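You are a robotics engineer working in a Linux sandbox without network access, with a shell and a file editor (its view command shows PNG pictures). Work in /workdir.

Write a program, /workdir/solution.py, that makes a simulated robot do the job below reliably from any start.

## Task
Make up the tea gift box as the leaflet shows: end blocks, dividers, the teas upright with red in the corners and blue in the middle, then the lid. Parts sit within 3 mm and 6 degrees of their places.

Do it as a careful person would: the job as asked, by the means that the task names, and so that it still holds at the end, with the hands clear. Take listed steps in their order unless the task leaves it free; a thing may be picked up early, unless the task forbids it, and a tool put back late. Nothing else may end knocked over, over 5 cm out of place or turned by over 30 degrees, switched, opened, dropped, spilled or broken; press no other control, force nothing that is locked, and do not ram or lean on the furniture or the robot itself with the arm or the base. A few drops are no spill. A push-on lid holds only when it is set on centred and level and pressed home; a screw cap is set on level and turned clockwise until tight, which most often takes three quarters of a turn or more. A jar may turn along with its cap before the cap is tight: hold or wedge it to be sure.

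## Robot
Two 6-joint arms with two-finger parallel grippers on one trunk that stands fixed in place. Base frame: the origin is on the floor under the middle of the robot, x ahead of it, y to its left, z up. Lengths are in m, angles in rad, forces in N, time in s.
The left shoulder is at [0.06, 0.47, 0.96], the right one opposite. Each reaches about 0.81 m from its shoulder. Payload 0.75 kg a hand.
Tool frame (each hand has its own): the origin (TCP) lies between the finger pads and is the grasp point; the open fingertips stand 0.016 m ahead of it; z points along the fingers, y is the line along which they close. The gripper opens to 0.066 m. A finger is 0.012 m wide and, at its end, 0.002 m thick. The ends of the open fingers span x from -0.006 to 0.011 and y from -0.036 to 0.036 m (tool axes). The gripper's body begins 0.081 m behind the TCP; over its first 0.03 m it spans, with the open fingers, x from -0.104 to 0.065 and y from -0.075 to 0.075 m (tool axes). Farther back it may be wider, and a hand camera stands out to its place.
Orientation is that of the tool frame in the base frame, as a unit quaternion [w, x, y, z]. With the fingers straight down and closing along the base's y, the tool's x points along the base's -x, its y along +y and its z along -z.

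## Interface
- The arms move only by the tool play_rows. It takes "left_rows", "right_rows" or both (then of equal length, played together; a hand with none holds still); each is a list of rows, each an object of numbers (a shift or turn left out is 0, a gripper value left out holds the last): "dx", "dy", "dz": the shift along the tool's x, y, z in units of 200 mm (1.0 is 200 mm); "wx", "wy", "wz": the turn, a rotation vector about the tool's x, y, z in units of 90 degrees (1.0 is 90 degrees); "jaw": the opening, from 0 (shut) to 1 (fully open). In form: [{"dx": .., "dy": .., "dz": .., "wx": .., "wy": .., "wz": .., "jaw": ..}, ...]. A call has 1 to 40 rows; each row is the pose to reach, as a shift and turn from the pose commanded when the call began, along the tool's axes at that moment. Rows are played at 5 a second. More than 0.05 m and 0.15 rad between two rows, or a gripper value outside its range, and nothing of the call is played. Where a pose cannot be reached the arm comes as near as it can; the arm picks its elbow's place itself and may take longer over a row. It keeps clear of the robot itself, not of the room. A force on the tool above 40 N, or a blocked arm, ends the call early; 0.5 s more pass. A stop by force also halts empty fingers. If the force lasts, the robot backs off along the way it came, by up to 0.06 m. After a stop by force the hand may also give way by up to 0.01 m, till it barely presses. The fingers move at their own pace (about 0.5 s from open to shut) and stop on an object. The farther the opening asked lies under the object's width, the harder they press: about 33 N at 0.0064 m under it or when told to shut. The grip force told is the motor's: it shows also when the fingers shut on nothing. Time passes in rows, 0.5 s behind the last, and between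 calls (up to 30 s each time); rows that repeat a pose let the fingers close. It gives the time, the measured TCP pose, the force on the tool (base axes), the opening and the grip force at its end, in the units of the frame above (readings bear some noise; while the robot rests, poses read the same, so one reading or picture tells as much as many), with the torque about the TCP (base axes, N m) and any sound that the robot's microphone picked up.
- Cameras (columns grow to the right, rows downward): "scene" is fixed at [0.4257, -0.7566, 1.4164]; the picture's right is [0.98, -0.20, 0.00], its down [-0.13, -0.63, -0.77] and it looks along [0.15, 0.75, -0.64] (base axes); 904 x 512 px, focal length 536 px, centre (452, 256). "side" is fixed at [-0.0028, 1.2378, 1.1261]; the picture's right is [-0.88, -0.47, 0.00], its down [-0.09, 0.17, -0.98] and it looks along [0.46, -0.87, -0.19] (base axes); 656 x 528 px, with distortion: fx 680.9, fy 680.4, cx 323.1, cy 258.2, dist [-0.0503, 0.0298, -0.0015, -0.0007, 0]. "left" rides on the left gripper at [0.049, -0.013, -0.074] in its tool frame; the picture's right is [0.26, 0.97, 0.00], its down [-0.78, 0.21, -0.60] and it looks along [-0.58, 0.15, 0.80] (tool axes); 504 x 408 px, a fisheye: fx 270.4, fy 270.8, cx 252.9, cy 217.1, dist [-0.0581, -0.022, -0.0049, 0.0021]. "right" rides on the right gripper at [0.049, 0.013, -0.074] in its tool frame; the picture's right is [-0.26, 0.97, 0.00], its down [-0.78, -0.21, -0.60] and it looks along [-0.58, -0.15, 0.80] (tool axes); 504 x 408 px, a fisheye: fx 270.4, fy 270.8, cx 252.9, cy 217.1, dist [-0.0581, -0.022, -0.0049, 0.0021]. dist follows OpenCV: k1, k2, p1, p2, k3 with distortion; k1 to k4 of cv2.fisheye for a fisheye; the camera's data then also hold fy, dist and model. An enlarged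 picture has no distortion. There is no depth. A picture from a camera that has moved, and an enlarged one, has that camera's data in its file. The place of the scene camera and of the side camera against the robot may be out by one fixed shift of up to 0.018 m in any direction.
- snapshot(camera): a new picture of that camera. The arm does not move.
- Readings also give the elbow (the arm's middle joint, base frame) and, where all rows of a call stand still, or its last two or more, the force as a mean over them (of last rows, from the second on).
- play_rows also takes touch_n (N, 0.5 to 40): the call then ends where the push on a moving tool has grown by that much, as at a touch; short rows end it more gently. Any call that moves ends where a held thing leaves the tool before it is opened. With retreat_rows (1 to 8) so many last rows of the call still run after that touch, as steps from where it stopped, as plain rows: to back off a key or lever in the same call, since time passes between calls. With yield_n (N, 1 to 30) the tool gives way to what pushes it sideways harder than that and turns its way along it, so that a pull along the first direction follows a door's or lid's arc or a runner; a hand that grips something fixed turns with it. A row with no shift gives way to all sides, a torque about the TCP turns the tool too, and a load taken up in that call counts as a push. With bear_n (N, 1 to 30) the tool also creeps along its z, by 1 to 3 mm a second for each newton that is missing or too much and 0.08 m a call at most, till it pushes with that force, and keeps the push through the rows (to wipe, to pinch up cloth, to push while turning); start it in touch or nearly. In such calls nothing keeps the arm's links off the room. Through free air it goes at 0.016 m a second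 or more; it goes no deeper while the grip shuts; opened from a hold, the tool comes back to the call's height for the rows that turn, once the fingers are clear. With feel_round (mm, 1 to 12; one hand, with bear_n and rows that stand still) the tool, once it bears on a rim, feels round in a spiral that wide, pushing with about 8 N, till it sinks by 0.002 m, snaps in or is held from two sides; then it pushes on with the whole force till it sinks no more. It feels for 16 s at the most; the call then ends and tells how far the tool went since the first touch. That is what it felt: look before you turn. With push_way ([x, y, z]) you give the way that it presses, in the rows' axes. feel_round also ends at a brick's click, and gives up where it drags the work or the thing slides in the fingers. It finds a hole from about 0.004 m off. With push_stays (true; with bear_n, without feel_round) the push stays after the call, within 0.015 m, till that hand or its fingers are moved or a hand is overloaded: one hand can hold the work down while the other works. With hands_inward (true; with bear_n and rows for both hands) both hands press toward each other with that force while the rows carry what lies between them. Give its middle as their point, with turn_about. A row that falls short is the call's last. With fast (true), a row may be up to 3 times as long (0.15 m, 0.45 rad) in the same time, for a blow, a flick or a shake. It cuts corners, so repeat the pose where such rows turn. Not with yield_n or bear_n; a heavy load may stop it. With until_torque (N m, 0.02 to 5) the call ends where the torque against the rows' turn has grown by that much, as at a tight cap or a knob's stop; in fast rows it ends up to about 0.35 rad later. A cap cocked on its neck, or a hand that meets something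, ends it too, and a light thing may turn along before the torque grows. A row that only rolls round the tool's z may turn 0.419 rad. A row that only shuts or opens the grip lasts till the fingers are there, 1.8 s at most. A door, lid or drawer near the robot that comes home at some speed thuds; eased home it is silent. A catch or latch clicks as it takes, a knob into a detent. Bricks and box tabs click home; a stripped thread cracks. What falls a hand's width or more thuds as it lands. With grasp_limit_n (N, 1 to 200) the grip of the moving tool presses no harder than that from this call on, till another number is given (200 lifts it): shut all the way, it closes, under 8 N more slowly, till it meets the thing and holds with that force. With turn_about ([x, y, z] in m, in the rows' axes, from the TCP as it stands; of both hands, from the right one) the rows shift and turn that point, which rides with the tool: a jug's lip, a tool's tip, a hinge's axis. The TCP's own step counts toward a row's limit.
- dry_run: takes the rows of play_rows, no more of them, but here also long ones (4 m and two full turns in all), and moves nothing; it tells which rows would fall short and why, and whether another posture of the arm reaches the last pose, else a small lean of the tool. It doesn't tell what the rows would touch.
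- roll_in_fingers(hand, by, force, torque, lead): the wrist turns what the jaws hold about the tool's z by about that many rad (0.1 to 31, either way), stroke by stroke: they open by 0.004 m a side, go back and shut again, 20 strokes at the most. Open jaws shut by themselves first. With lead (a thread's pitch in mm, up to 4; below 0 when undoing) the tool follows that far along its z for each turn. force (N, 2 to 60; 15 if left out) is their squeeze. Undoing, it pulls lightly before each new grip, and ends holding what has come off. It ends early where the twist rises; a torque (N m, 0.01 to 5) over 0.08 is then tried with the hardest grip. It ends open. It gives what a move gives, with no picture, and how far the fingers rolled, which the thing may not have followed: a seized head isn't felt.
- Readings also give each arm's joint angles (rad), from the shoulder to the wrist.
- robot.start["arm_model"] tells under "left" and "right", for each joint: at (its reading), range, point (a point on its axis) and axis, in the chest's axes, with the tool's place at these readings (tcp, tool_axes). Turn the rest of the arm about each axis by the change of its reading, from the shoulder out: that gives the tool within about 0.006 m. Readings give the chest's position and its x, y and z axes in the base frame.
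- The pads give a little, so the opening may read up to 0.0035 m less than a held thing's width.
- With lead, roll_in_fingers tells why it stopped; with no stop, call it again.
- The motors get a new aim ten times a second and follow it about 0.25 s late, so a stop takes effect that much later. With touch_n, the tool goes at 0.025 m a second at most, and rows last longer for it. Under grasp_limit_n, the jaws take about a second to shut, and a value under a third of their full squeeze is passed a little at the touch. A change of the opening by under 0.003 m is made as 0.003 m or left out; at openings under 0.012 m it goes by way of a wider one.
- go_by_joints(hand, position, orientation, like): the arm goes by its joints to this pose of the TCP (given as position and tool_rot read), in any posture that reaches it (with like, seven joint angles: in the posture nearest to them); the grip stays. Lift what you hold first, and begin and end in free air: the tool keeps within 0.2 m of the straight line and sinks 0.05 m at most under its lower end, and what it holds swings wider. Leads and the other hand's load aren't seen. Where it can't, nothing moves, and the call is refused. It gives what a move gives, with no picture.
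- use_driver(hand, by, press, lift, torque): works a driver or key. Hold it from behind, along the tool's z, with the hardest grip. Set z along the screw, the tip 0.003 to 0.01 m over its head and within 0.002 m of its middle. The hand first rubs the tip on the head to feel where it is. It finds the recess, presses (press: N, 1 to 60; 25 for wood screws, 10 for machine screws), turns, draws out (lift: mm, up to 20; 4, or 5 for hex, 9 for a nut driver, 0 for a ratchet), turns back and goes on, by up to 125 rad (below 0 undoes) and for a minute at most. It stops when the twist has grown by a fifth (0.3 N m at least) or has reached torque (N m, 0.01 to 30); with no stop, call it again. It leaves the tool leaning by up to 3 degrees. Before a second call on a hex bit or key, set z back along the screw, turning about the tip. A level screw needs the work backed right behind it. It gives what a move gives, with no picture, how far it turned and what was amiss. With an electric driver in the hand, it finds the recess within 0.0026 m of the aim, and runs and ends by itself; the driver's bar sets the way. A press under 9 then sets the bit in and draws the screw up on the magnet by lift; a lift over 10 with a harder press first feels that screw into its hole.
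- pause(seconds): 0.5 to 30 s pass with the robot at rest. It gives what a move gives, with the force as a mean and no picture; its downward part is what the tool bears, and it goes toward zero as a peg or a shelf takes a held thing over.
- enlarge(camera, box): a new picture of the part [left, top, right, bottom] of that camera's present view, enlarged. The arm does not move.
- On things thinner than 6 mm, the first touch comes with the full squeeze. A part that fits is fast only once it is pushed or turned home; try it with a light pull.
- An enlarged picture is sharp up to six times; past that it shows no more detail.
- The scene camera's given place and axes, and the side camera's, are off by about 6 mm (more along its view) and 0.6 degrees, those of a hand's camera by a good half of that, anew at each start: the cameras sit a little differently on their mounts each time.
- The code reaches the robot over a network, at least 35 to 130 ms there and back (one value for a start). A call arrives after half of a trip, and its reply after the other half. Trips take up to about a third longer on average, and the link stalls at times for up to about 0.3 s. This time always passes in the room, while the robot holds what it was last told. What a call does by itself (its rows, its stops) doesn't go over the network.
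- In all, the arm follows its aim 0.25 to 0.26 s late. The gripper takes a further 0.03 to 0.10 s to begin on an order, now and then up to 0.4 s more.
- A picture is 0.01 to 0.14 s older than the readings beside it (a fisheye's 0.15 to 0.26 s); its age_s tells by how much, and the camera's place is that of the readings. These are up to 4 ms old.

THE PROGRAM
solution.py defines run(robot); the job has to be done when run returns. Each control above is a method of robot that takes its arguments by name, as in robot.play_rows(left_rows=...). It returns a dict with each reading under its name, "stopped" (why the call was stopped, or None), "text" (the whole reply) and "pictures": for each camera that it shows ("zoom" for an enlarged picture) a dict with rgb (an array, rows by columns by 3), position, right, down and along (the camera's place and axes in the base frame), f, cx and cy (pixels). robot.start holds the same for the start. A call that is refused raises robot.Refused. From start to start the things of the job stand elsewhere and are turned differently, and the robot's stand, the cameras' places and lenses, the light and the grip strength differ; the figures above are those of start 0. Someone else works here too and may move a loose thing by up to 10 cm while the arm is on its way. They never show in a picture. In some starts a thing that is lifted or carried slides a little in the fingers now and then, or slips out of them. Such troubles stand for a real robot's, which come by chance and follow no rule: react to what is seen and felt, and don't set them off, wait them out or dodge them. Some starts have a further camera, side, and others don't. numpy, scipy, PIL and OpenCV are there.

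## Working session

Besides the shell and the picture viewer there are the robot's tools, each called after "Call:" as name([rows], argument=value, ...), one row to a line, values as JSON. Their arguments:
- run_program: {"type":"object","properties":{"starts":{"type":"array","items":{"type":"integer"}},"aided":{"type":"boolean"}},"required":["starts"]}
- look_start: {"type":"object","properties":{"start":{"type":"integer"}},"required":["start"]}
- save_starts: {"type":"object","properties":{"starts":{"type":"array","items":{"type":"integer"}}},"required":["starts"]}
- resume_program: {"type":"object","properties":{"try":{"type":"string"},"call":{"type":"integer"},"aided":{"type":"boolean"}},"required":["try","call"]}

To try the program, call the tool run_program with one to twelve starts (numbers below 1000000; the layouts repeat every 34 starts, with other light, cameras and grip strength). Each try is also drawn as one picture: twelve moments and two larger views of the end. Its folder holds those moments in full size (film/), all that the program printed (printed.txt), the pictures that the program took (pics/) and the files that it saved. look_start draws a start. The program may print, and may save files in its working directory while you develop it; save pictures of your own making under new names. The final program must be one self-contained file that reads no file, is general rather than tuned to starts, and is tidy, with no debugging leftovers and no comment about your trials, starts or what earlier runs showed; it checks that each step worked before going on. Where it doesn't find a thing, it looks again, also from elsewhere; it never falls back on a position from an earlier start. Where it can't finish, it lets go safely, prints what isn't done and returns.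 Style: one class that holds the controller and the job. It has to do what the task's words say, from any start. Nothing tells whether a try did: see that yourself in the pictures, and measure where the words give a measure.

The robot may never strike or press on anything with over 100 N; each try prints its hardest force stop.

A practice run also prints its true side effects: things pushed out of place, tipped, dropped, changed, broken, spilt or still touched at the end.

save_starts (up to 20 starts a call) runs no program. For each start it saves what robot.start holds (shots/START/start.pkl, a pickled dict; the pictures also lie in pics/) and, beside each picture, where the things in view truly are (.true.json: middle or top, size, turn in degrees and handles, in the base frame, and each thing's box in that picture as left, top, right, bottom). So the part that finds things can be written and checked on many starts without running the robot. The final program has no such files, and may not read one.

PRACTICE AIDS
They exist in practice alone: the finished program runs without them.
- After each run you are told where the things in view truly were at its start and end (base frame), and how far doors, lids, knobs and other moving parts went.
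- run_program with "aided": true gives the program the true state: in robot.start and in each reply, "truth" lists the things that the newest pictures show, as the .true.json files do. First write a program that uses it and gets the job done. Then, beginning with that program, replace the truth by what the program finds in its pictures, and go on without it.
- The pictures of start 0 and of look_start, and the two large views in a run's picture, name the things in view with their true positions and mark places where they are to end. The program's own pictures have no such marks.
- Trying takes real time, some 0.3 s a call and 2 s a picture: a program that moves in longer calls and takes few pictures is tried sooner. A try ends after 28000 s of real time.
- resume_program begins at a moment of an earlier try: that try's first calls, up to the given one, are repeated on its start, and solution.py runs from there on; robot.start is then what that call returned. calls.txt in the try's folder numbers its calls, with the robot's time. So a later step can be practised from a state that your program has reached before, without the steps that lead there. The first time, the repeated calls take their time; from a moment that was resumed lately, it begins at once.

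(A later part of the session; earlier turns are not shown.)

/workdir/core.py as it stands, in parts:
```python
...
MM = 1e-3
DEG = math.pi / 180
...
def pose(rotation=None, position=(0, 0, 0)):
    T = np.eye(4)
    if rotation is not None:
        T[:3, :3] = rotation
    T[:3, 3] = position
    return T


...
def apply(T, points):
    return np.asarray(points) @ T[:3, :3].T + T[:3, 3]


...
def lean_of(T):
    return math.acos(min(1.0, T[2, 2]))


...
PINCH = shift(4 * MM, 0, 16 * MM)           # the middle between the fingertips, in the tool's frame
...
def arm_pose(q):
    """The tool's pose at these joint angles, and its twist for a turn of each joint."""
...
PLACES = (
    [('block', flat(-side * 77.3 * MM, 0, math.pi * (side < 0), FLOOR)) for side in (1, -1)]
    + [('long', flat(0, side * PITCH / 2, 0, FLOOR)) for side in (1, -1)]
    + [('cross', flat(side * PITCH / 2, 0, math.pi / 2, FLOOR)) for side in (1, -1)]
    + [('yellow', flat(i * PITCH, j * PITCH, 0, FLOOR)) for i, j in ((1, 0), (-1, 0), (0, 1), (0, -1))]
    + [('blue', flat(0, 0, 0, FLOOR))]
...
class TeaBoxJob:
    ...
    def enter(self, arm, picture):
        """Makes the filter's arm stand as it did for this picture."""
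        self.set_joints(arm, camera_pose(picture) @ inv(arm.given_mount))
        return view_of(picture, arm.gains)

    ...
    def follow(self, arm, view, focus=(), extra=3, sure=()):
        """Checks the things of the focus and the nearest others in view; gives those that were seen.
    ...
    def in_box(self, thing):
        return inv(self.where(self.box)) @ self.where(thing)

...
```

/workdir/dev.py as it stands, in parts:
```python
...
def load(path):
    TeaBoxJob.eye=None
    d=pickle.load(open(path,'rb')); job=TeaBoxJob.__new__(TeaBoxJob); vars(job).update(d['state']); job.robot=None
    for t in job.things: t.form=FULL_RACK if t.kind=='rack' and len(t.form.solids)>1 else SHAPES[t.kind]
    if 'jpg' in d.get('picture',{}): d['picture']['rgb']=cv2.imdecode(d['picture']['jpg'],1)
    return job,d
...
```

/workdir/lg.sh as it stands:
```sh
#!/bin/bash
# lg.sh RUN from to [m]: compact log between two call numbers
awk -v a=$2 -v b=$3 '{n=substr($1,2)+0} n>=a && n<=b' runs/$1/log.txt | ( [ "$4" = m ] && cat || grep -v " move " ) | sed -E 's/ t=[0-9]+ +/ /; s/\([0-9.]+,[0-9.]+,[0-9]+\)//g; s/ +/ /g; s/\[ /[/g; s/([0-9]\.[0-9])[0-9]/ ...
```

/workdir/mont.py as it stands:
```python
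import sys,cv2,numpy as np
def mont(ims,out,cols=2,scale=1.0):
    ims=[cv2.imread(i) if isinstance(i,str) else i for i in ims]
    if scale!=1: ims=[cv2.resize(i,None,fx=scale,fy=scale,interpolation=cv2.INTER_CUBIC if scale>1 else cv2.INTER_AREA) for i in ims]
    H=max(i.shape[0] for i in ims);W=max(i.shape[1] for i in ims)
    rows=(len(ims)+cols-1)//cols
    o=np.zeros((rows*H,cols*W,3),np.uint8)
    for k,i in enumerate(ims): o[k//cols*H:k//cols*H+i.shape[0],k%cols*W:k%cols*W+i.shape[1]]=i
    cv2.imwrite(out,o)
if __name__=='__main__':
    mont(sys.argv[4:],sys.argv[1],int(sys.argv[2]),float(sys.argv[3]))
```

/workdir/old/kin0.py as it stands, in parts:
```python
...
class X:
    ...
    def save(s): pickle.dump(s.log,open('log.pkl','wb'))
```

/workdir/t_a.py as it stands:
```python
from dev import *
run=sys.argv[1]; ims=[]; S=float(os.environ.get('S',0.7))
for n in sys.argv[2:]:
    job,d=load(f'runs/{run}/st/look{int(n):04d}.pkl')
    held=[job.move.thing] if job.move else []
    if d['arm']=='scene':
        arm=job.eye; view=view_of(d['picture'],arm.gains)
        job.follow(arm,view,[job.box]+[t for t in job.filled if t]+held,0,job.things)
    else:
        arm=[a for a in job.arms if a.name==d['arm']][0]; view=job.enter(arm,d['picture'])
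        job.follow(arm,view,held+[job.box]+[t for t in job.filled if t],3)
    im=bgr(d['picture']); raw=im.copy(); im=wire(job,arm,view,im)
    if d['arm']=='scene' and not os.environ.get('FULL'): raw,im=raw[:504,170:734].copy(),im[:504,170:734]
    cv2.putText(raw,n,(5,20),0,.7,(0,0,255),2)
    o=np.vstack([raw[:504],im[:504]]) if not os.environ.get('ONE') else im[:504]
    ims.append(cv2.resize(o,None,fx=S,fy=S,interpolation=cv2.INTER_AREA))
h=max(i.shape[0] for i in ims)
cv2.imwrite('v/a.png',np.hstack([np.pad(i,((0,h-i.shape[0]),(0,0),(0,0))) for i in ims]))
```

View /workdir/v/b.png

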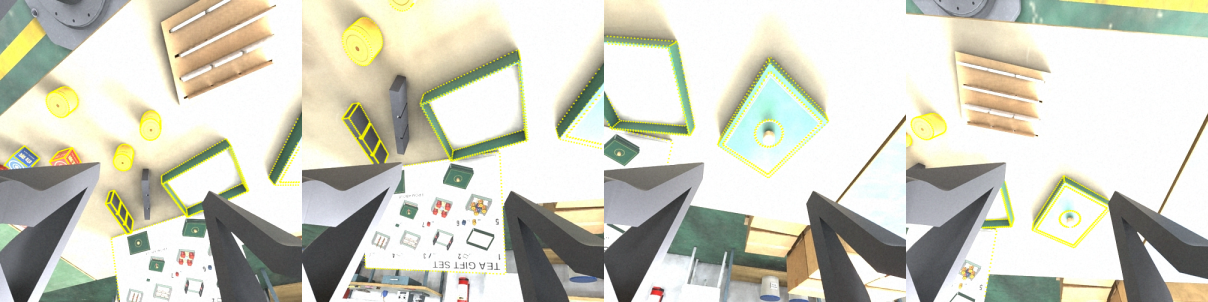

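```bash
cd /workdir && for r in 67 68 70; do echo == $r; awk '/MOVE lid/{f=1} f' runs/026_start$r/log.txt | grep -v "VIEW\|eye E: box.*blo\|look . box" | grep -B4 "GATE lid\|STOPPED" | sed -E 's/ t=[0-9]+ +/ /; s/ +/ /g; s/\[ /[/g' | cut -c1-200; done; for r in 61 63 64 65 66 69 71; do grep -B8 "GATE lid" runs/026_start$r/log.txt | grep -A2 " 24 L0"| sed -E 's/ t=[0-9]+ +/ /; s/ +/ /g; s/\[ /[/g' | cut -c1-200; done
```

```text
== 67
#730 move l 1 L0.6 miss [-0.25 0.39 -0.8 ] F [0.2, -0.9, 3.4] 
#731 move l 24 L0 miss [-4.17 -4.98 2.28] F [10.1, -19.7, -4.6] 
#733 eye E: box(1.00,1.0,3) lid(0.87,0.9,16) | in hand [1.16 -0.22 2.15 0.15 -0.17 0.67] seat [0.16 -0.08 11.13 0.29 -0.54 -0.2 ]
#733 look l lid(1.00,1.0,6) | in hand [1.06 -0.21 2.11 0.36 -0.46 0.37] seat [0.08 -0.22 11.07 0.11 -0.51 -0.21]
#733 GATE lid BLOCKED
--
#746 move l 4 L0 miss [0.78 0.2 5.25] F [-6.5, 11.2, 9.6] 
#748 eye E: box(1.00,1.0,3) lid(0.87,0.9,16) | in hand [0.94 -0.21 2.1 0.41 -0.32 0.49] seat [0.22 0.85 1.6 0.51 -0.34 -0.03]
#748 look l lid(0.99,1.0,6) | in hand [1.05 -0.2 2.12 0.36 -0.27 0.68] seat [0.27 0.92 1.64 0.57 -0.37 0.02]
#748 SINK lid 23 ok
#748 GATE lid ok
== 68
#766 move l 1 L0.6 miss [-0.28 0.32 0.06] F [1.3, 0.2, 4.3] 
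#767 jaws l 0 -> 22.7 31.0
#768 move l 4 L0.35 miss [-0.49 1.11 -5.07] F [0.8, -0.3, -9.4] 
#769 look l lid(0.92,0.9,5) | in hand [1.11 -0.05 0.41 -0.01 0.25 -0.26] seat [-450.7 219.16 47.17 -0.47 -0.37 0.2 ]
#770 STOPPED stopped in row 7 (left hand): the held thing left the tool; the commanded pose is now the measured one
--
#801 move l 1 L0.6 miss [-0.26 0.22 -0.38] F [2.1, -2.8, 4.0] 
#802 move l 24 L0 miss [2.59 0.01 1.48] F [13.8, -20.0, -6.3] 
#804 eye E: box(1.00,1.0,3) lid(0.93,0.9,15) | in hand [0.81 -0.17 0.42 -0.57 0.05 0.44] seat [-0.6 -1.23 9.31 -0.62 -1.5 0.41]
#804 look l lid(0.94,0.9,5) | in hand [0.87 -0.14 0.5 -0.39 0.32 -0.25] seat [-0.64 -1.05 9.34 -0.34 -1.46 0.33]
#804 GATE lid BLOCKED
--
#818 move l 1 L0.6 miss [-0.28 0.54 -0.97] F [1.8, -2.8, 2.8] 
#819 move l 24 L0 miss [1.66 0.31 1.95] F [14.5, -19.8, -7.5] 
#821 eye E: box(0.99,1.0,3) lid(0.93,0.9,15) | in hand [1.18 -0.14 0.52 -0.45 -1.51 0.2 ] seat [-0.18 -1.58 10.48 -2.11 1. 0.23]
#821 look l lid(0.86,1.0,5) | in hand [0.84 -0.13 0.4 -0.31 -1.77 -0.88] seat [-0.56 -1.33 10.23 -1.96 1.32 0.16]
#821 GATE lid BLOCKED
--
#859 move l 3 L0 miss [0.77 -0.6 4.92] F [-12.0, 14.1, 7.9] 
#861 eye E: box(1.00,1.0,3) lid(0.92,0.9,18) | in hand [0.31 -0.13 0.97 0.01 -0.04 0.38] seat [1.06 0.86 0.98 -0.53 -0.54 0.28]
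#861 look l lid(1.00,0.9,6) | in hand [0.39 -0.11 1.02 -0.11 -0.04 0.55] seat [1.1 0.78 1.04 -0.63 -0.55 0.32]
#861 SINK lid 23 ok
#861 GATE lid ok
== 70
#725 move l 1 L0.6 miss [0.48 -0.56 0.95] F [1.7, -2.0, 3.7] 
#726 move l 24 L0 miss [-4.17 -3.41 2.97] F [13.9, -23.3, -6.2] 
#728 eye E: box(1.00,1.0,2) lid(0.94,0.9,18) | in hand [0.56 -0.27 2.13 -0.28 1.35 0.08] seat [-1.25 -0.18 10.87 1.05 0.46 -0.05]
#728 look l lid(1.00,1.0,5) | in hand [0.59 -0.28 2.11 -0.29 0.58 0.08] seat [-1.16 -0.4 10.88 0.78 0.27 -0.06]
#728 GATE lid BLOCKED
--
#739 move l 1 L0.6 miss [0.08 -0.25 0.29] F [1.7, -3.2, 3.8] 
#740 move l 24 L0 miss [-4.55 -4.35 1.24] F [11.3, -20.6, -6.3] 
#742 eye E: box(1.00,1.0,2) lid(0.95,0.9,18) | in hand [0.54 -0.28 2.11 -0.28 2.01 0.18] seat [-1.39 -0.26 9.3 1.76 0.64 -0.05]
#742 look l lid(1.00,1.0,5) | in hand [0.59 -0.28 2.11 -0.24 1.37 0.1 ] seat [-1.32 -0.43 9.33 1.52 0.5 -0.07]
#742 GATE lid BLOCKED
--
#782 move l 4 L0 miss [1.71 -0.78 4.6 ] F [-11.8, 18.9, 5.4] 
#784 eye E: box(0.99,1.0,2) lid(0.94,0.9,18) | in hand [0.97 -0.27 2.78 0.21 2.14 -0.01] seat [-1.47 1.01 0.52 0.77 0.26 0.14]
#784 look l lid(1.00,1.0,5) | in hand [0.94 -0.27 2.82 0.32 1.95 0.12] seat [-1.43 0.96 0.56 0.67 0.23 0.14]
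#784 SINK lid 23 ok
#784 GATE lid ok
#1042 move l 24 L0 miss [1.52 -4.72 2.24] F [17.9, -5.9, -5.4] 
#1044 eye E: box(1.00,0.9,2) lid(0.93,1.0,17) | in hand [-0.04 -0.33 2.95 -0.37 0.12 -0.09] seat [-2.33 -2.55 10.02 0.3 -0.2 0.11]
#1044 look l lid(0.72,0.8,6)** | in hand [0.23 -0.33 2.93 -0.33 0.37 -0.19] seat [-2.28 -2.48 10.03 0.4 -0.22 0.11]
#747 move l 24 L0 miss [-2.3 -2.5 0.82] F [11.0, -18.9, -5.6] 
#749 eye E: box(0.99,1.0,3) lid(0.93,0.9,18) | in hand [1.22 -0.26 0.76 0.04 0.01 0.29] seat [2.85 0.2 8.28 -0.71 -0.34 -0.09]
#749 look l lid(0.93,0.9,6) | in hand [-0.91 -0.19 -2.45 -0.51 -1.31 -0.24] seat [2.52 -1.26 4.62 -2.04 -0.32 -0.76]
#666 move l 24 L0 miss [2.81 0.63 1.29] F [13.3, -23.7, -6.3] 
#668 eye E: box(1.00,1.0,3) lid(0.83,0.9,15) | in hand [1.56 -0.15 1.22 -0.98 0.52 -1.55] seat [0.19 -0.93 9.59 -0.4 -0.38 -0.07]
#668 look l lid(1.00,1.0,7) | in hand [1.48 -0.12 1.1 -0.88 0.5 -1.99] seat [0.11 -0.81 9.47 -0.32 -0.32 -0.11]
#818 move l 24 L0 miss [4.94 2.69 0.11] F [13.3, -15.9, -7.2] 
#820 eye E: box(0.99,1.0,3) lid(0.90,0.9,15) | in hand [0.73 -0.16 1.27 0.41 -0.28 -0.11] seat [-2.54 -0.46 8.97 0.31 0.41 -0.01]
#820 look l lid(1.00,0.9,6) | in hand [0.67 -0.19 1.21 0.31 0.08 0.03] seat [-2.37 -0.55 8.9 0.25 0.28 0.01]
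#702 move l 24 L0 miss [1.12 0.01 0.01] F [17.0, -23.2, -5.6] 
#704 eye E: box(1.00,1.0,3) lid(0.94,0.9,10) | in hand [-0.58 -0.21 1.08 0.13 -0.85 -0.06] seat [-2.62 -1.68 8.04 -0.47 0.76 0.19]
#704 look l lid(0.98,0.9,6) | in hand [-0.51 -0.2 1.06 0.23 0.03 -0.08] seat [-2.09 -1.43 7.98 -0.21 0.47 0.22]
#679 move l 24 L0 miss [-5.65 -2.91 -0.42] F [-11.5, 12.2, 1.5] 
#681 eye E: box(1.00,1.0,2) lid(0.94,0.9,18) | in hand [1.14 -0.24 2.17 -0.04 1. 0.6 ] seat [-2.98 -0.18 7.2 0.68 0.04 0.34]
#681 look l lid(1.00,0.9,6) | in hand [0.96 -0.23 2.14 0.06 0.52 0.41] seat [-2.83 -0.34 7.13 0.5 -0.08 0.32]
#721 move l 24 L0 miss [0.73 -0.01 0.29] F [12.2, -18.7, -7.3] 
#723 eye E: box(1.00,1.0,2) lid(0.97,0.9,11) | in hand [2.94 -0.03 2.64 -0.33 -1.41 -0.83] seat [-2.94 -0.42 7.97 -1.12 0.9 -0.13]
#723 look l lid(0.77,1.0,5)** | in hand [3.01 -0.01 2.71 -0.62 -1.05 0.31] seat [-2.42 -0.67 8.08 -1.48 0.14 0.57]
```

```bash
cd /workdir && W=200 ./lg.sh 026_start63 437 520 | grep -v "eye E\|VIEW" | tail -32; echo; grep "DRAG\|STEP" runs/026_start66/log.txt | cut -c1-150; echo; grep -v " move " runs/026_start65/log.txt | awk '{n=substr($1,2)+0} n>=46 && n<=56' | cut -c1-200;  grep -v " move " runs/026_start70/log.txt | awk '{n=substr($1,2)+0} n>=491 && n<=503' | cut -c1-200
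```

```text
#455 look r blu box cro lon | H [2.9 0.2 4. -0. 3.0 -0.0] S [2.3 1.1 50.1 0.0 -3.5 -0. ]
#455 GATE blue 60 ok calls 7
#458 look r blu box cro lon | H [2.9 0.2 3.8 0.1 3.0 -0.0] S [-2.2 0.0 45.8 0.3 0.2 -0.1]
#468 look r blu box cro lon | H [3.5 0.4 4.3 0.0 -3.1 -0.1 ] S [-1.4 -0.0 34.4 -0.0 5.6 -0.0]
#468 GATE blue 40 BLOCKED calls 13
#471 look r blu box cro* lon | H [3.0 0.3 4.1 -0.0 -3.2 -0.1] S [-1.8 -1.1 47.9 0.0 0.4 -0.2]
#475 look r blu box cro lon | H [3.3 0.4 4.9 -0.0 -10.5 -0.1] S [-4.2 -0.9 34.7 -0.0 6.9 0.0]
#475 GATE blue 40 BLOCKED calls 7
#478 look r blu box cro lon | H [3.4 0.5 5.0 -0.2 -11.1 -0.1] S [-0.4 2.3 48.1 -0. 0.8 0.0]
#482 look r blu** box cro lon? yel* | H [3.9 0.6 5.2 -0.2 -12.5 -0.3] S [-1.3 1.5 36.8 0.3 0.4 -0.0]
#482 GATE blue 40 BLOCKED calls 7
#485 look r blu** box cro lon | H [4.0 0.7 5.1 -0.1 -12.4 -0.3 ] S [1.5 -0.6 47.7 0.1 -0. 0.4]
#489 look r blu** box?** cro yel lon | H [3.6 0.7 5.4 -0.2 -12.4 -0.4] S [0.5 -2.9 31.1 0.0 -0.2 -0.5]
#489 GATE blue 40 ok calls 7
#489 SETBACK a pose is beyond the right arm
#490 STEP 10
#490 NOTE again 1
#494 look r box blu** cro lon | H [3.5 0.6 5.4 -0.1 -12.5 -0.4] S [-0.2 -1.4 78.2 0.2 0.0 -0.5 ]
#497 look r blu** box cro lon | H [2.8 0.6 5.7 0.0 -13.0 -0.4] S [-1.2 -0.3 67.2 0.2 0.5 -0.1]
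#501 look r blu** box cro lon | H [3.9 0.7 5.1 0.1 -12.4 -0.4] S [1.3 -0.6 49.7 0.0 -0.4 0.1]
#501 GATE blue 60 ok calls 7
#504 look r blu** box cro lon | H [3.7 1.0 5.8 -1.2 -11.6 -1.4] S [-0.0 -1. 48.9 -0.3 -0.8 -1.3]
#509 SETBACK a pose is beyond the right arm
#510 STEP 10
#510 NOTE again 2
#513 look r blu* rac lid?** | H [2.0 0.4 0.7 -0.1 -13.0 -0.1] S [48.9 206.2 67.2 -0.2 1.7 29.1]
#515 look r blu rac lid | H [1.9 0.4 0.7 0.0 -13.1 -0.0] S [46.8 204.2 7.8 0.1 0.1 28.6]
#517 jaws r 62 -> 61.9 0.0
#519 look r blu rac lid 
#519 DONE blue [-295.7 -134.8 -4. -0. -0. -107.0]
#519 STEP 10
#519 MOVE blue left place 10 cost 3.0 tilt 21 [0.3 0.1]

#2 t=2 STEP 0
#32 t=68 DRAG [ 0.57 -0.03] -28.717503628143398 -> [0.49 0.02] -56.31433503964374
#45 t=83 DRAGGED [ 0.5   0.06  0.    0.    0.   -0.09]
#79 t=112 STEP 1
#96 t=131 STEP 1
#130 t=157 STEP 2
#171 t=212 STEP 3
#213 t=268 STEP 4
#213 t=268 DRAG [0.49 0.03] -56.70696797551101 -> [0.51 0.04] -102.09475407577423
#226 t=283 DRAGGED [-3.68 -0.14  0.    0.    0.    1.2 ]
#258 t=313 STEP 5
#289 t=347 STEP 6
#289 t=347 DRAG [0.51 0.05] -100.71784912124456 -> [ 0.48 -0.04] -81.95685448575482
#302 t=368 DRAGGED [-2.93  2.92  0.    0.    0.    0.7 ]
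#302 t=368 DRAG [ 0.49 -0.04] -81.25387373315061 -> [ 0.45 -0.02] -89.27522320041187
#316 t=396 DRAGGED [ 4.03  4.13  0.    0.    0.   -0.82]
#316 t=396 DRAG [ 0.46 -0.03] -90.09233743811052 -> [ 0.47 -0.07] -87.02977160828638
#329 t=412 DRAGGED [-0.37 -0.17  0.    0.    0.    1.04]
#367 t=442 STEP 7
#400 t=470 STEP 8
#442 t=509 STEP 9
#479 t=540 STEP 10
#525 t=577 STEP 11
#566 t=608 STEP 12
#603 t=636 STEP 13
#636 t=661 STEP 14
#676 t=691 STEP 15

#46 t=89    eye E: box(0.99,1.0,10) 
#46 t=89    look l box(0.96,0.9,7) blo(0.98,0.7,5) 
#46 t=89 DRAGGED [ 1.99 -2.37  0.    0.    0.    0.41]
#46 t=89 MOVE block right place 0 cost 2.2 tilt 28 [ 0.58 -0.22]
#49 t=101    look r blo(0.96,0.9,10) red(1.00,1.6,4) yel(0.99,0.9,6) 
#51 t=102    look r blo?(0.98,0.9,10) red(1.00,1.6,4) yel(0.94,0.9,5) yel(0.86,0.9,4) 
#52 t=102    look r blo?(0.98,0.9,10) red(1.00,1.6,4) yel(0.98,0.9,5) yel(0.78,0.9,4)** 
#52 t=102 SETBACK the block is not seen where it should be
#52 t=102 STEP 0
#52 t=102 MOVE block right place 0 cost 2.1 tilt 21 [ 0.58 -0.22]
#55 t=108    look r blo(0.92,1.0,10) yel(1.00,1.0,1) red(1.00,1.6,6) 
#491 t=601    eye E: box(0.98,0.9,11) blo(0.98,1.0,6) blo(0.97,0.9,8) lon(0.86,1.0,4) lon(0.81,1.0,2) cro(0.96,1.0,3) cro(0.97,1.0,5) yel(0.97,1.0,5) yel(1.00,1.0,4) yel(0.97,1.0,5) yel(1.00,1.0,4) 
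#491 t=601    look r box(0.80,0.8,5)** blo(0.94,0.7,9) blo(0.96,1.0,7) lon(0.98,1.0,5) lon(0.88,1.0,5) cro(0.96,1.0,6) cro(0.97,1.0,4) yel(0.98,1.0,4) yel(0.99,1.0,5) yel(0.98,1.0,4) yel(0.98,0.9,5) 
#491 t=601 VIEW blo [-0.2 -0.7  0.6 -0.1  0.1  0.1] | blo [ 0.3 -0.5  0.8  0.1 -0.2 -0.2] | lon [ 0.6 -0.4  0.4 -0.4 -0.   0.6] | lon [ 0.6  0.3  0.5 -0.  -0.1  0.3] | cro [-0.2  0.4  1.3 -0.2  0.4  0
#491 t=601 DONE yellow [ 0.53 -0.72  0.03  0.22  0.21 -0.  ]
#491 t=601 STEP 10
#491 t=601 MOVE blue right place None cost 16.5 tilt 45 [ 0.78 -0.3 ]
#493 t=607    look r blu(1.00,0.9,8) 
#495 t=608    look r blu(1.00,0.9,8) 
#499 t=613    jaws r 0 -> 43.8 8.8
#501 t=614    look r blu!NO(0.46,0.9,7)** | in hand [ -4.11  -0.96  -0.27 -13.3   -0.73  12.13]
#502 t=614    look r blu!NO(0.47,0.9,7)** | in hand [ -4.11  -0.96  -0.27 -13.3   -0.73  12.13]
#502 t=614 SETBACK the blue is not seen where it should be
#503 t=616 STEP 10
```

```bash
cd /workdir && ONE=1 S=0.6 python t_a.py 026_start70 495 501 506; W=200 ./lg.sh 026_start70 503 516;  grep -v " move " runs/026_start67/log.txt | sed -n 2,75p | cut -c1-170 | grep -v "^#[0-9]* t=[0-9]* *look . *$" | tail -32
```

```text
#503 STEP 10
#505 look r blu?** red | H [-4.1 -0.9 -0.2 -13.3 -0.7 12.1]
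#507 look r blu!NO** red | H [-4.1 -0.9 -0.2 -13.3 -0.7 12.1]
#509 jaws r 62 -> 61.6 0.0
#511 look r blu red 
#511 DONE blue [-0.3 9.7 0. 0. 0. 1.9]
#511 STEP 10
#511 MOVE blue right place 10 cost 0.9 tilt 7 [0.5 -0.3]
#514 look r blu red red 
#516 look r blu red red 
#53 t=103 DRAG [0.54 0.06] 97.00678073431558 -> [0.39 0.11] 35.01143211403313
#56 t=113    eye E: box(0.99,1.0,17) 
#56 t=113    look l box(0.99,1.0,7) lid(0.99,0.9,6) 
#59 t=114    eye E: box!NO(0.28,0.6,16)** 
#59 t=114    look l box!NO(0.27,0.5,7)** lid(0.99,0.9,4) 
#69 t=125    jaws l 0 -> 2.6 14.0
#71 t=130    jaws l 22 -> 21.5 0.0
#74 t=131    eye E: box(0.99,1.0,17) 
#74 t=131    look l box(1.00,1.0,7) lid(0.99,0.9,7) blo(1.00,1.0,2) 
#74 t=131 DRAGGED [  2.58 -16.77   0.     0.     0.     1.88]
#74 t=131 MOVE block right place 0 cost 3.6 tilt 28 [ 0.6  -0.15]
#77 t=144    look r blo(0.97,1.0,7) blo(0.99,1.0,8) red(0.99,1.5,5) 
#79 t=145    look r blo(0.96,1.0,7) blo(0.99,1.0,7) red(0.97,1.6,3) 
#83 t=149    jaws r 0 -> 14.9 21.9
#85 t=150    look r blo(0.99,1.0,6) blo(0.99,1.0,9) red(0.97,1.5,10) | in hand [1.3  0.03 3.24 0.57 0.13 0.11] seat [  80.1  -313.12   71.61    0.24   -0.17 -144.52]
#88 t=156    eye E: box(0.99,1.0,4) | in hand [1.3  0.03 3.24 0.57 0.13 0.11] seat [ 33.18  -1.47  72.53  -0.78   0.24 -23.95]
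#88 t=156    look r box(0.98,1.0,8) blo(0.99,1.0,6) lid(1.00,0.8,5) lon(0.84,1.0,3) | in hand [1.26 0.03 3.28 0.52 0.01 0.11] seat [ 34.55   0.39  73.18  -0.72   0.06 -24
#91 t=157    eye E: box(0.99,1.0,2) | in hand [1.26 0.03 3.28 0.52 0.01 0.11] seat [ 36.03  -1.32  48.59  -0.42  -0.2  -23.8 ]
#91 t=157    look r blo(0.98,1.0,6) box(0.97,1.0,7) lid(1.00,0.9,3) lon(0.94,1.0,4) | in hand [ 1.24  0.02  3.28  0.49 -0.02  0.11] seat [ 35.82  -1.49  48.78  -0.43  -0.
#95 t=159    eye E: box(0.98,1.0,2) | in hand [ 1.24  0.02  3.28  0.49 -0.02  0.11] seat [ 36.79  -1.12  30.88  -0.06  -0.17 -24.02]
#95 t=159    look r blo(0.98,1.0,6) box(0.95,1.0,6) lon(0.94,1.0,4) cro(0.83,1.0,4) | in hand [ 1.2   0.05  3.3   0.45 -0.08  0.07] seat [ 36.9   -1.02  30.75   0.04  -0.
#95 t=159 GATE block 40 ok calls 7
#99 t=161    eye E: box(0.98,0.9,2) blo(1.00,1.0,2) | in hand [ 1.22  0.05  3.29  0.55 -0.04  0.03] seat [33.97  0.08 21.63  0.01  0.35  0.12]
#99 t=161    look r blo(0.99,1.0,6) box(0.96,0.9,6) yel(1.00,1.0,1) lon(0.89,1.0,2) | in hand [1.31 0.05 3.26 0.53 0.08 0.06] seat [33.9  -0.16 20.84  0.02  0.2  -0.26]
#102 t=163    eye E: box?(0.94,0.9,1) blo(0.97,0.9,1) | in hand [1.31 0.05 3.26 0.53 0.09 0.06] seat [ 6.67 -0.85  4.31  0.14 -0.28 -0.02]
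#102 t=163    look r blo(0.91,1.0,6) box(0.98,1.0,4) yel(0.97,1.0,3) | in hand [ 1.26  0.03  3.3   0.53 -0.01  0.04] seat [ 6.85 -0.53  4.96 -0.06  0.03 -0.24]
#105 t=165    eye E: blo?(1.00,0.9,1) | in hand [ 1.26  0.03  3.3   0.53 -0.01  0.04] seat [-5.03 -2.22  3.61 -0.   -0.22 -0.2 ]
#105 t=165    look r blo(0.85,0.9,6) box(0.95,1.0,2) yel(1.00,1.0,4) | in hand [ 1.25  0.06  3.29  0.41 -0.06  0.08] seat [-3.76 -0.9   3.78 -0.23 -0.63 -1.07]
#106 t=166    jaws r 29 -> 29.0 0.0
#111 t=170    eye E: box(0.97,1.0,7) blo(1.00,0.8,2) 
#111 t=170    look r box(0.89,1.0,14) blo(0.96,1.0,8) 
#111 t=170 VIEW blo [-0.5 -0.9  0.3 -0.2  0.4  0.1]Traceback (most recent call last):
  File "/workdir/t_a.py", line 4, in <module>
    job,d=load(f'runs/{run}/st/look{int(n):04d}.pkl')
          ~~~~^^^^^^^^^^^^^^^^^^^^^^^^^^^^^^^^^^^^^^^
  File "/workdir/dev.py", line 20, in load
    d=pickle.load(open(path,'rb')); job=TeaBoxJob.__new__(TeaBoxJob); vars(job).update(d['state']); job.robot=None
                  ~~~~^^^^^^^^^^^
FileNotFoundError: [Errno 2] No such file or directory: 'runs/026_start70/st/look0506.pkl'
```

View /workdir/v/a.png

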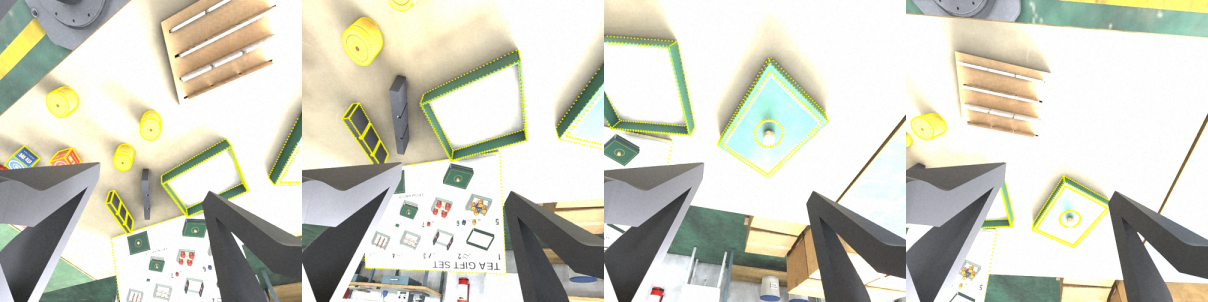

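```bash
cd /workdir && ONE=1 S=0.6 python t_a.py 026_start70 495 501 505 511;  grep -v " move " runs/026_start67/log.txt | awk '{n=substr($1,2)+0} n<=52' | sed -E 's/ t=[0-9]+ +/ /; s/\([0-9.]+,[0-9.]+,[0-9]+\)//g; s/ +/ /g' | grep "SURV\|SETB\|SIDE\|STEP"; grep VIEW runs/026_start67/log.txt | cut -c1-100
```

```text
#2 STEP 0
#2 SURVEY left 4 
#12 SURVEY right 5 
#25 SIDE rack [0.34 0.34] 87 evidence -5.9
#28 SIDE block [ 0.63 -0.07] 88 evidence -4.6
#30 SIDE block [ 0.6 -0.15] 72 evidence -5.2
#30 SETBACK a yellow is not found
#30 STEP 0
#30 SURVEY left 4 
#40 SURVEY right 5 
#111 t=170 VIEW blo [-0.5 -0.9  0.3 -0.2  0.4  0.1]
#176 t=257 VIEW blo [-0.3  0.1  0.5 -0.1  0.1  0.2] | blo [-0.2  0.5  0.7  0.3  0.1 -0.6]
#219 t=316 VIEW blo [-0.3  0.1  0.5 -0.1 -0.1  0. ] | blo [ 0.7  0.5  0.8 -0.  -0.2  0.1] | lon [ 1.
#259 t=368 VIEW blo [-0.3 -0.   0.5 -0.1 -0.1  0. ] | blo [-0.   0.6  0.6  0.  -0.1 -0.1] | lon [ 0.
#289 t=397 VIEW blo [-0.6 -0.7  0.5 -0.1 -0.1 -0.1] | blo [ 0.3  0.5  0.5  0.1 -0.3 -0.3] | lon [ 0.
#319 t=424 VIEW blo [-0.4 -0.7  0.5 -0.1 -0.1 -0.1] | blo [ 0.1  0.2  0.6  0.1 -0.2 -0.2] | lon [-0.
#408 t=533 VIEW blo [-0.4 -0.6  0.5 -0.1 -0.   0. ] | blo [-0.2 -0.3  0.6  0.2 -0.2 -0.2] | lon [-0.
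#445 t=561 VIEW blo [-0.4 -0.6  0.6 -0.1 -0.   0.1] | blo [-0.3 -0.6  1.   0.2 -0.1 -0. ] | lon [-0.
#486 t=592 VIEW blo [-0.4 -0.5  0.6 -0.1  0.   0.1] | blo [-0.3 -0.6  1.   0.2 -0.  -0. ] | lon [-0.
#522 t=621 VIEW blo [-0.4 -0.5  0.6 -0.1  0.   0.1] | blo [-0.3 -0.6  1.   0.2 -0.  -0.1] | lon [-0.
#555 t=648 VIEW blo [-0.4 -0.4  0.6 -0.1  0.   0.1] | blo [-0.2 -0.6  1.   0.1 -0.1 -0.2] | lon [-0.
#593 t=678 VIEW blo [-0.4 -0.4  0.7 -0.1  0.1  0.2] | blo [-0.3 -0.9  0.9 -0.3 -0.4 -0. ] | lon [-0.
#633 t=712 VIEW blo [-0.5 -0.4  0.7 -0.1  0.1  0.1] | blo [-0.2 -0.8  0.7 -0.1 -0.4 -0.1] | lon [-0.
#666 t=740 VIEW blo [-0.4 -0.3  0.8 -0.1  0.1  0.1] | blo [-0.1 -0.8  0.9 -0.2 -0.4 -0.1] | lon [-1.
#701 t=769 VIEW blo [-0.3 -0.2  0.9 -0.1  0.2  0.1] | blo [-0.1 -0.8  0.9 -0.2 -0.4 -0.1] | lon [-2.
#753 t=829 VIEW blo [-0.3 -0.1  0.9 -0.1  0.2  0.1] | blo [-0.2 -0.8  1.  -0.1 -0.3 -0.1] | lon [-2.
```

View /workdir/v/a.png

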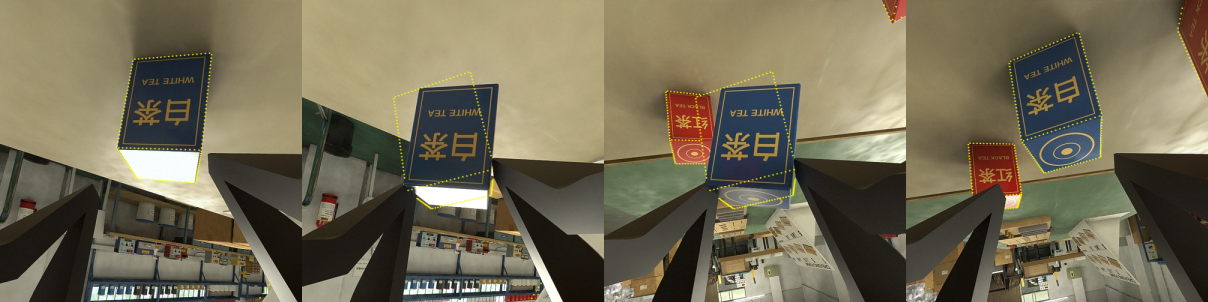

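```bash
cd /workdir && grep TRUE runs/025_start48/log.txt | tail -2 | cut -c1-900; grep TRUE runs/023_start53/log.txt | tail -1 | cut -c1-300; tail -5 runs/026_start67/calls.txt | cut -c1-200; ls runs/026_start67/pics | tail -3; ls runs/026_start67/pics | wc -l
```

```text
#732 t=751 TRUE groove [78.1 -0.6 32. ] y0 t0 | groove [-76.9   1.4  32. ] y0 t0 | long d [  0.9 -23.5  22. ] y-1 t0 | cross  [-22.2   0.9  22. ] y0 t0 | long d [ 2.2 24.  22. ] y-1 t0 | cross  [25.3 -0.4 22. ] y-1 t0 | little [ 48.7 -46.2  30. ] y0 t0 | tea tu [-45.7  -0.1  30. ] y22 t0 | little [49.1 48.2 30. ] y0 t0 | tea tu [ 3.2 47.2 30. ] y-41 t0 | little [ 0.8 -1.2 30. ] y-1 t0 | tea tu [48.8  0.5 30. ] y41 t0 | little [-48.2  49.1  30. ] y0 t0 | tea tu [  0.7 -47.8  30. ] y26 t0 | little [-44.  -48.1  30. ] y1 t0
#768 t=795 TRUE groove [77.1 -0.4 32. ] y0 t0 | groove [-77.1   0.4  32. ] y0 t0 | long d [  0.9 -23.5  22. ] y0 t0 | cross  [-22.4  -0.1  22. ] y0 t0 | long d [ 1.  23.2 22. ] y0 t0 | cross  [24.3 -0.2 22. ] y-1 t0 | little [ 48.6 -47.1  30. ] y0 t0 | tea tu [-46.9  -0.9  30. ] y22 t0 | little [49.1 48.2 30. ] y1 t0 | tea tu [ 3.2 47.2 30. ] y-41 t0 | little [ 0.8 -1.2 30. ] y-1 t0 | tea tu [48.7 -0.5 30. ] y41 t0 | little [-47.4  48.   30. ] y0 t0 | tea tu [  0.7 -47.8  30. ] y26 t0 | little [-44.  -48.1  30. ] y2 t0
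#640 t=848 TRUE groove [77.  0. 32.] y0 t0 | groove [-77.  -2.  32.] y0 t0 | long d [  0. -24.  22.] y1 t0 | cross  [23.  0. 22.] y0 t0 | long d [ 0. 23. 22.] y1 t0 | cross  [-23.  -1.  22.] y0 t1 | little [ 49. -47.  30.] y0 t0 | tea tu [  1. -48.  30.] y41 t0 | little [-48. -49.  30.] y0 t0 | tea 
750 827.4 s go_by_joints
751 829.1 s play_rows
752 829.2 s enlarge
753 829.6 s enlarge
754 835.4 s play_rows
799_zoom.png
800_zoom.json
800_zoom.png
708
```

```bash
cd /workdir && cat > t_end.py <<'E'
"""t_end.py RUN...: estimated errors of all parts (box frame) just before the lid, and true ones at the end"""
from dev import *
import re
rows=[]
for pat in sys.argv[1:]:
  for d in sorted(glob.glob(f'runs/{pat}_start*'),key=lambda s:int(s.split('start')[1])):
    last=None
    for f in sorted(glob.glob(d+'/st/step*.pkl'))[::-1]:
        job,_=load(f)
        if sum(map(bool,job.filled))==15: last=job
        elif last: break
    if last is None: continue
    e=np.array([(t.pose[:2,3]-PLACES[i][1][:2,3])/MM for i,t in enumerate(last.filled[:15])])
    rows.append(e); n=np.linalg.norm(e,axis=1)
    s=f"{d[5:]} grid x {e[4:6,0].mean():+.1f} y {e[2:4,1].mean():+.1f} | max blo {n[:2].max():.1f} div {n[2:6].max():.1f} yel {n[6:10].max():.1f} blu {n[10]:.1f} red {n[11:].max():.1f}"
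    T=[l for l in open(d+'/log.txt') if ' TRUE ' in l]
    if T:
        for l in (T[-2],T[-1]):
            P=[np.array(m.split(),float) for m in re.findall(r'\[([^\]]*)\]',l)]
            err=[min(np.linalg.norm(p[:2]-q[:2,3]/MM) for _,q in PLACES[:15]) for p in P]
            s+=f' | true max {max(err):.1f}'
    print(s)
E=np.array(rows); print('mean',np.round(E.mean(0).T,1)); print('sd',np.round(E.std(0).T,1))
E
python t_end.py 023 025 026
```

```text
023_start49 grid x +0.5 y -0.8 | max blo 0.5 div 1.2 yel 2.3 blu 0.6 red 2.4 | true max 2.8 | true max 2.9
023_start50 grid x -1.1 y +0.2 | max blo 2.8 div 1.4 yel 2.3 blu 1.6 red 2.6 | true max 2.7 | true max 2.0
023_start52 grid x +1.3 y -0.6 | max blo 0.5 div 1.9 yel 2.5 blu 2.5 red 1.7 | true max 3.7 | true max 3.4
023_start53 grid x -0.6 y +0.1 | max blo 1.0 div 1.5 yel 2.2 blu 1.3 red 2.3 | true max 2.8 | true max 2.2
023_start54 grid x -0.0 y -1.0 | max blo 1.5 div 1.1 yel 2.5 blu 2.2 red 2.5 | true max 2.0 | true max 2.2
023_start55 grid x -0.1 y +0.4 | max blo 0.5 div 0.7 yel 2.4 blu 1.5 red 1.6 | true max 2.0 | true max 1.9
023_start56 grid x -0.9 y -0.2 | max blo 1.7 div 1.2 yel 2.1 blu 0.3 red 2.0 | true max 2.2 | true max 2.2
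023_start57 grid x +0.7 y -0.0 | max blo 0.7 div 1.1 yel 1.9 blu 1.0 red 2.1 | true max 2.7 | true max 2.3
023_start58 grid x -1.5 y +0.6 | max blo 1.0 div 2.1 yel 3.6 blu 2.5 red 2.8 | true max 2.6 | true max 2.7
023_start59 grid x +0.2 y +0.1 | max blo 0.3 div 1.1 yel 1.5 blu 1.0 red 2.3 | true max 4.2 | true max 3.3
025_start48 grid x +1.1 y +0.2 | max blo 0.9 div 1.2 yel 2.8 blu 0.5 red 2.6 | true max 3.2 | true max 3.2
025_start51 grid x -0.2 y +0.3 | max blo 1.2 div 0.6 yel 2.7 blu 1.1 red 2.5 | true max 2.6 | true max 2.1
025_start52 grid x -0.9 y +0.8 | max blo 0.7 div 1.8 yel 2.4 blu 0.8 red 1.7 | true max 2.6 | true max 2.6
026_start61 grid x +0.3 y +0.1 | max blo 1.1 div 0.7 yel 1.9 blu 1.3 red 2.0
026_start62 grid x -0.6 y +0.3 | max blo 0.6 div 1.5 yel 2.7 blu 0.8 red 2.3
026_start63 grid x +0.7 y -0.6 | max blo 2.3 div 2.2 yel 1.9 blu 1.1 red 2.8
026_start64 grid x -0.2 y -0.1 | max blo 1.5 div 0.6 yel 2.9 blu 0.7 red 1.8
026_start65 grid x -0.4 y -0.1 | max blo 1.3 div 1.2 yel 1.4 blu 0.4 red 1.2
026_start66 grid x -1.1 y +3.9 | max blo 2.1 div 8.9 yel 2.1 blu 1.8 red 2.8
026_start67 grid x +1.2 y +1.6 | max blo 0.9 div 3.8 yel 2.3 blu 2.3 red 2.2
026_start68 grid x +0.7 y -0.0 | max blo 0.7 div 1.0 yel 2.0 blu 1.2 red 2.5
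026_start69 grid x +1.4 y +0.3 | max blo 1.0 div 1.7 yel 2.6 blu 1.5 red 2.0
026_start70 grid x -0.6 y +0.3 | max blo 2.1 div 1.0 yel 2.2 blu 0.1 red 1.9
026_start71 grid x -0.3 y +0.5 | max blo 0.8 div 1.8 yel 1.6 blu 1.2 red 1.4
mean [[ 0.  -0.4  0.2  0.2  0.  -0.1  0.3 -0.3  0.   0.5 -0.   0.3  0.6 -0.7 -0.6]
 [-0.1  0.   0.2  0.4  0.2 -0.2  0.  -0.2  0.6 -0.3  0.2  0.4 -0.5  0.7 -0.4]]
sd [[0.5 1.1 1.  1.  0.8 0.9 1.  1.2 1.3 1.1 1.1 1.  1.1 1.2 1.2]
 [0.6 0.5 0.7 1.8 0.7 0.7 1.2 1.3 1.  0.8 0.8 1.1 1.3 0.8 1. ]]
```

```bash
cd /workdir && cat > t_tea.py <<'E'
"""per tea: position at release, just after, and at the end (box frame)"""
from dev import *
R=[]
for pat in sys.argv[1:]:
  for d in sorted(glob.glob(f'runs/{pat}_start*'),key=lambda s:int(s.split('start')[1])):
    steps=[(int(f[-8:-4]),load(f)[0]) for f in sorted(glob.glob(d+'/st/step*.pkl'))]
    full=[j for n,j in steps if sum(map(bool,j.filled))==15]
    if not full: continue
    looks=sorted(int(f[-8:-4]) for f in glob.glob(d+'/st/look*.pkl'))
    for (n0,a),(n1,b) in zip(steps,steps[1:]):
        for i in range(6,15):
            if b.filled[i] and not a.filled[i]:
                j,_=load(f'{d}/st/look{[n for n in looks if n<=n1][-2]:04d}.pkl')
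                prev=[n for n in looks if n<=n1][-3]; j,dd=load(f'{d}/st/look{prev:04d}.pkl')
                if not j.move: continue
                if dd['arm']!='scene':
                    arm=j.move.arm; j.follow(arm,j.enter(arm,dd['picture']),[j.move.thing,j.box],2)
                P=PLACES[i][1][:3,3]; T=j.in_box(j.move.thing)
                g=lambda job:[np.mean([t.pose[0,3] for t in job.filled[4:6]])/MM,np.mean([t.pose[1,3] for t in job.filled[2:4]])/MM]
                R.append(np.r_[i,(T[:3,3]-P)/MM,lean_of(T)/DEG,(b.filled[i].pose[:2,3]-P[:2])/MM,(full[0].filled[i].pose[:2,3]-P[:2])/MM,g(a),g(b),(apply(T,(0,0,.026))-P)[:2]/MM])
R=np.array(R); np.save('v/tea.npy',R); N=lambda a:np.linalg.norm(a,axis=1)
q=lambda v:np.round(np.percentile(v,[50,80,95,100]),1)
for name,m in (('yellow',R[:,0]<10),('blue',R[:,0]==10),('red',R[:,0]>10)):
    r=R[m]; print(name,len(r),'release',q(N(r[:,1:3])),'h',q(r[:,3]),'lean',q(r[:,4]),'drop shift',q(N(r[:,5:7]-r[:,13:15])),'after',q(N(r[:,5:7])),'later',q(N(r[:,7:9]-r[:,5:7])),'end',q(N(r[:,7:9])),'grid push',q(N(r[:,11:13]-r[:,9:11])))
E
python t_tea.py 023 025 026
```

```text
yellow 96 release [1.5 2.2 3.  3.7] h [ 8.3 17.6 18.9 31.9] lean [0.3 0.5 0.7 2. ] drop shift [0.7 1.3 1.7 4.5] after [1.4 2.1 2.6 3.2] later [0.6 1.3 1.9 2.7] end [1.4 2.2 2.7 3.6] grid push [0.1 0.4 0.9 2.9]
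blue 24 release [1.4 2.3 3.2 3.6] h [17.  30.8 31.6 32.7] lean [0.4 0.9 2.4 3.2] drop shift [1.1 2.3 3.4 3.8] after [1.2 1.6 2.3 2.5] later [0.6 1.3 1.9 2. ] end [1.2 1.7 2.4 2.5] grid push [0.2 0.4 0.8 1.1]
red 96 release [ 1.4  2.1  2.8 17.1] h [19.2 31.  32.1 32.7] lean [0.4 1.  1.9 3. ] drop shift [ 1.4  2.1  3.  15.7] after [1.5 2.1 2.5 3.2] later [0.3 0.6 1.5 2.8] end [1.5 2.2 2.6 2.8] grid push [0.1 0.5 1.  4.4]
```

```bash
cd /workdir && python t_tea.py 025 026; grep -h -B4 "SINK [yrb]" runs/026_start*/log.txt | grep "move" | sed -E 's/.*move (.) ([0-9]+) L[0-9.]+ miss \[(.*)\] F.*/\2 \3/' | python -c "
import sys,numpy as np
A=np.array([l.split() for l in sys.stdin],float); print(len(A),'lateral miss',np.percentile(np.hypot(A[:,1],A[:,2]),[50,80,95]),'z',np.percentile(A[:,3],[5,50,95]))"; python - <<'E'
import pickle,glob,numpy as np
from dev import *
# single go_by_joints moves that go down: lateral miss against number of joint reversals
rows=[]
for f in glob.glob('runs/026_start*/log.pkl'):
    M=pickle.load(open(f,'rb'))['moves']; last={}
    for m in M:
        a=m['arm']; d=m['path'][-1]-(m['path'][-2] if len(m['path'])>1 else m['q0'])
        if len(m['path'])==1 and a in last:
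            off=((arm_pose(m['q'])[0]@PINCH)[:3,3]-(arm_pose(m['path'][-1])[0]@PINCH)[:3,3])/MM
            dz=(arm_pose(m['path'][-1])[0][2,3]-arm_pose(m['q0'])[0][2,3])/MM
            rows.append(np.r_[np.hypot(*off[:2]),off[2],dz,m['free'],(m['q']-m['path'][-1])*1e3,d*1e3,np.sign(d)==np.sign(last[a])])
        last[a]=m['q']-m['q0'] if len(m['path'])==1 else d
R=np.array(rows); q=lambda v:np.round(np.percentile(v,[50,80,95]),1)
for L in (0,0.35,0.6,0.7):
    for name,m in (('down',R[:,2]<-2),('up',R[:,2]>2)):
        r=R[m&(R[:,3]==L)]
        if len(r): print(L,name,len(r),'lateral',q(r[:,0]),'z',q(np.abs(r[:,1])))
for j in range(6):
    print('joint',j,end=' ')
    for lo,hi in ((0,2.5),(2.5,5),(5,10),(10,20),(20,100)):
        for same in (1,0):
            m=(np.abs(R[:,10+j])>lo)&(np.abs(R[:,10+j])<=hi)&(R[:,16+j]==same)&(R[:,3]>0)
            e=R[m,4+j]*np.sign(R[m,10+j])
            print(f'{"s" if same else "r"}{e.mean():+.1f}±{e.std():.1f}' if m.sum()>5 else '-',end=' ')
        print('|',end=' ')
    print()
E
```

```text
yellow 56 release [1.5 2.1 2.9 3.7] h [ 4.1  7.2 17.  23. ] lean [0.3 0.5 0.6 1.9] drop shift [0.5 0.9 1.3 1.7] after [1.5 2.1 2.7 3.2] later [0.5 1.3 1.8 1.8] end [1.3 2.1 2.7 2.9] grid push [0.1 0.3 0.8 1.4]
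blue 14 release [1.2 1.7 2.3 3.1] h [15.6 17.  20.6 20.9] lean [0.5 0.9 1.5 2.6] drop shift [1.  2.1 2.5 2.7] after [1.1 1.4 2.1 2.5] later [0.5 1.  1.5 1.9] end [1.1 1.4 2.  2.3] grid push [0.2 0.4 0.9 1.1]
red 56 release [ 1.5  2.1  2.6 17.1] h [12.8 18.4 21.1 22.1] lean [0.4 0.9 1.9 3. ] drop shift [ 1.2  1.8  2.8 15.7] after [1.5 1.9 2.5 3.2] later [0.2 0.5 1.8 2.8] end [1.4 2.1 2.6 2.8] grid push [0.2 0.6 1.2 4.4]
103 lateral miss [0.84528102 1.36966007 2.24426716] z [-1.576 -0.15   1.212]
0 down 303 lateral [0.7 1.2 2.2] z [0.5 1.2 4.7]
0.35 down 209 lateral [0.9 1.7 2.4] z [1.  1.8 3. ]
0.35 up 515 lateral [0.9 1.6 2.8] z [0.8 1.6 3.2]
0.6 down 801 lateral [0.8 1.4 2.1] z [0.6 1.2 2.4]
0.7 down 202 lateral [1.1 1.7 2.3] z [0.9 1.7 2.4]
joint 0 s-0.1±1.2 r-0.9±1.4 | s-0.7±1.9 r-1.2±1.8 | s-1.0±2.3 r-0.9±2.0 | s-0.2±1.9 r-0.1±1.9 | s+2.2±3.7 r-0.0±2.3 | 
joint 1 s+1.4±2.3 r-1.8±3.3 | s+0.6±2.6 r-1.2±2.9 | s+0.8±2.3 r-0.1±2.8 | s-0.2±2.4 r-0.4±2.5 | s-0.3±2.3 r-1.1±2.8 | 
joint 2 s+1.5±4.0 r-2.7±3.8 | s+1.0±3.5 r+1.1±3.9 | s+0.8±3.8 r+0.6±4.3 | s-0.3±3.9 r+0.0±3.8 | s-1.0±4.8 r-1.6±4.6 | 
joint 3 s+0.1±3.2 r-1.6±3.2 | s+0.2±3.3 r+0.7±3.4 | s-0.5±3.8 r-0.2±4.0 | s-0.4±4.7 r-0.5±4.3 | s-1.6±6.2 r-1.0±6.5 | 
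joint 4 s+1.9±3.5 r-1.7±3.1 | s+1.5±4.6 r+2.0±5.6 | s+0.7±4.3 r+0.1±5.1 | s+0.2±4.0 r+0.9±4.6 | s-0.6±4.9 r+0.3±4.5 | 
joint 5 s+0.7±3.6 r-1.5±3.7 | s+0.0±3.7 r+0.1±4.3 | s-0.8±4.2 r-0.3±4.8 | s-0.6±5.6 r-0.3±5.0 | s-1.3±6.8 r+0.3±7.5 | 
```

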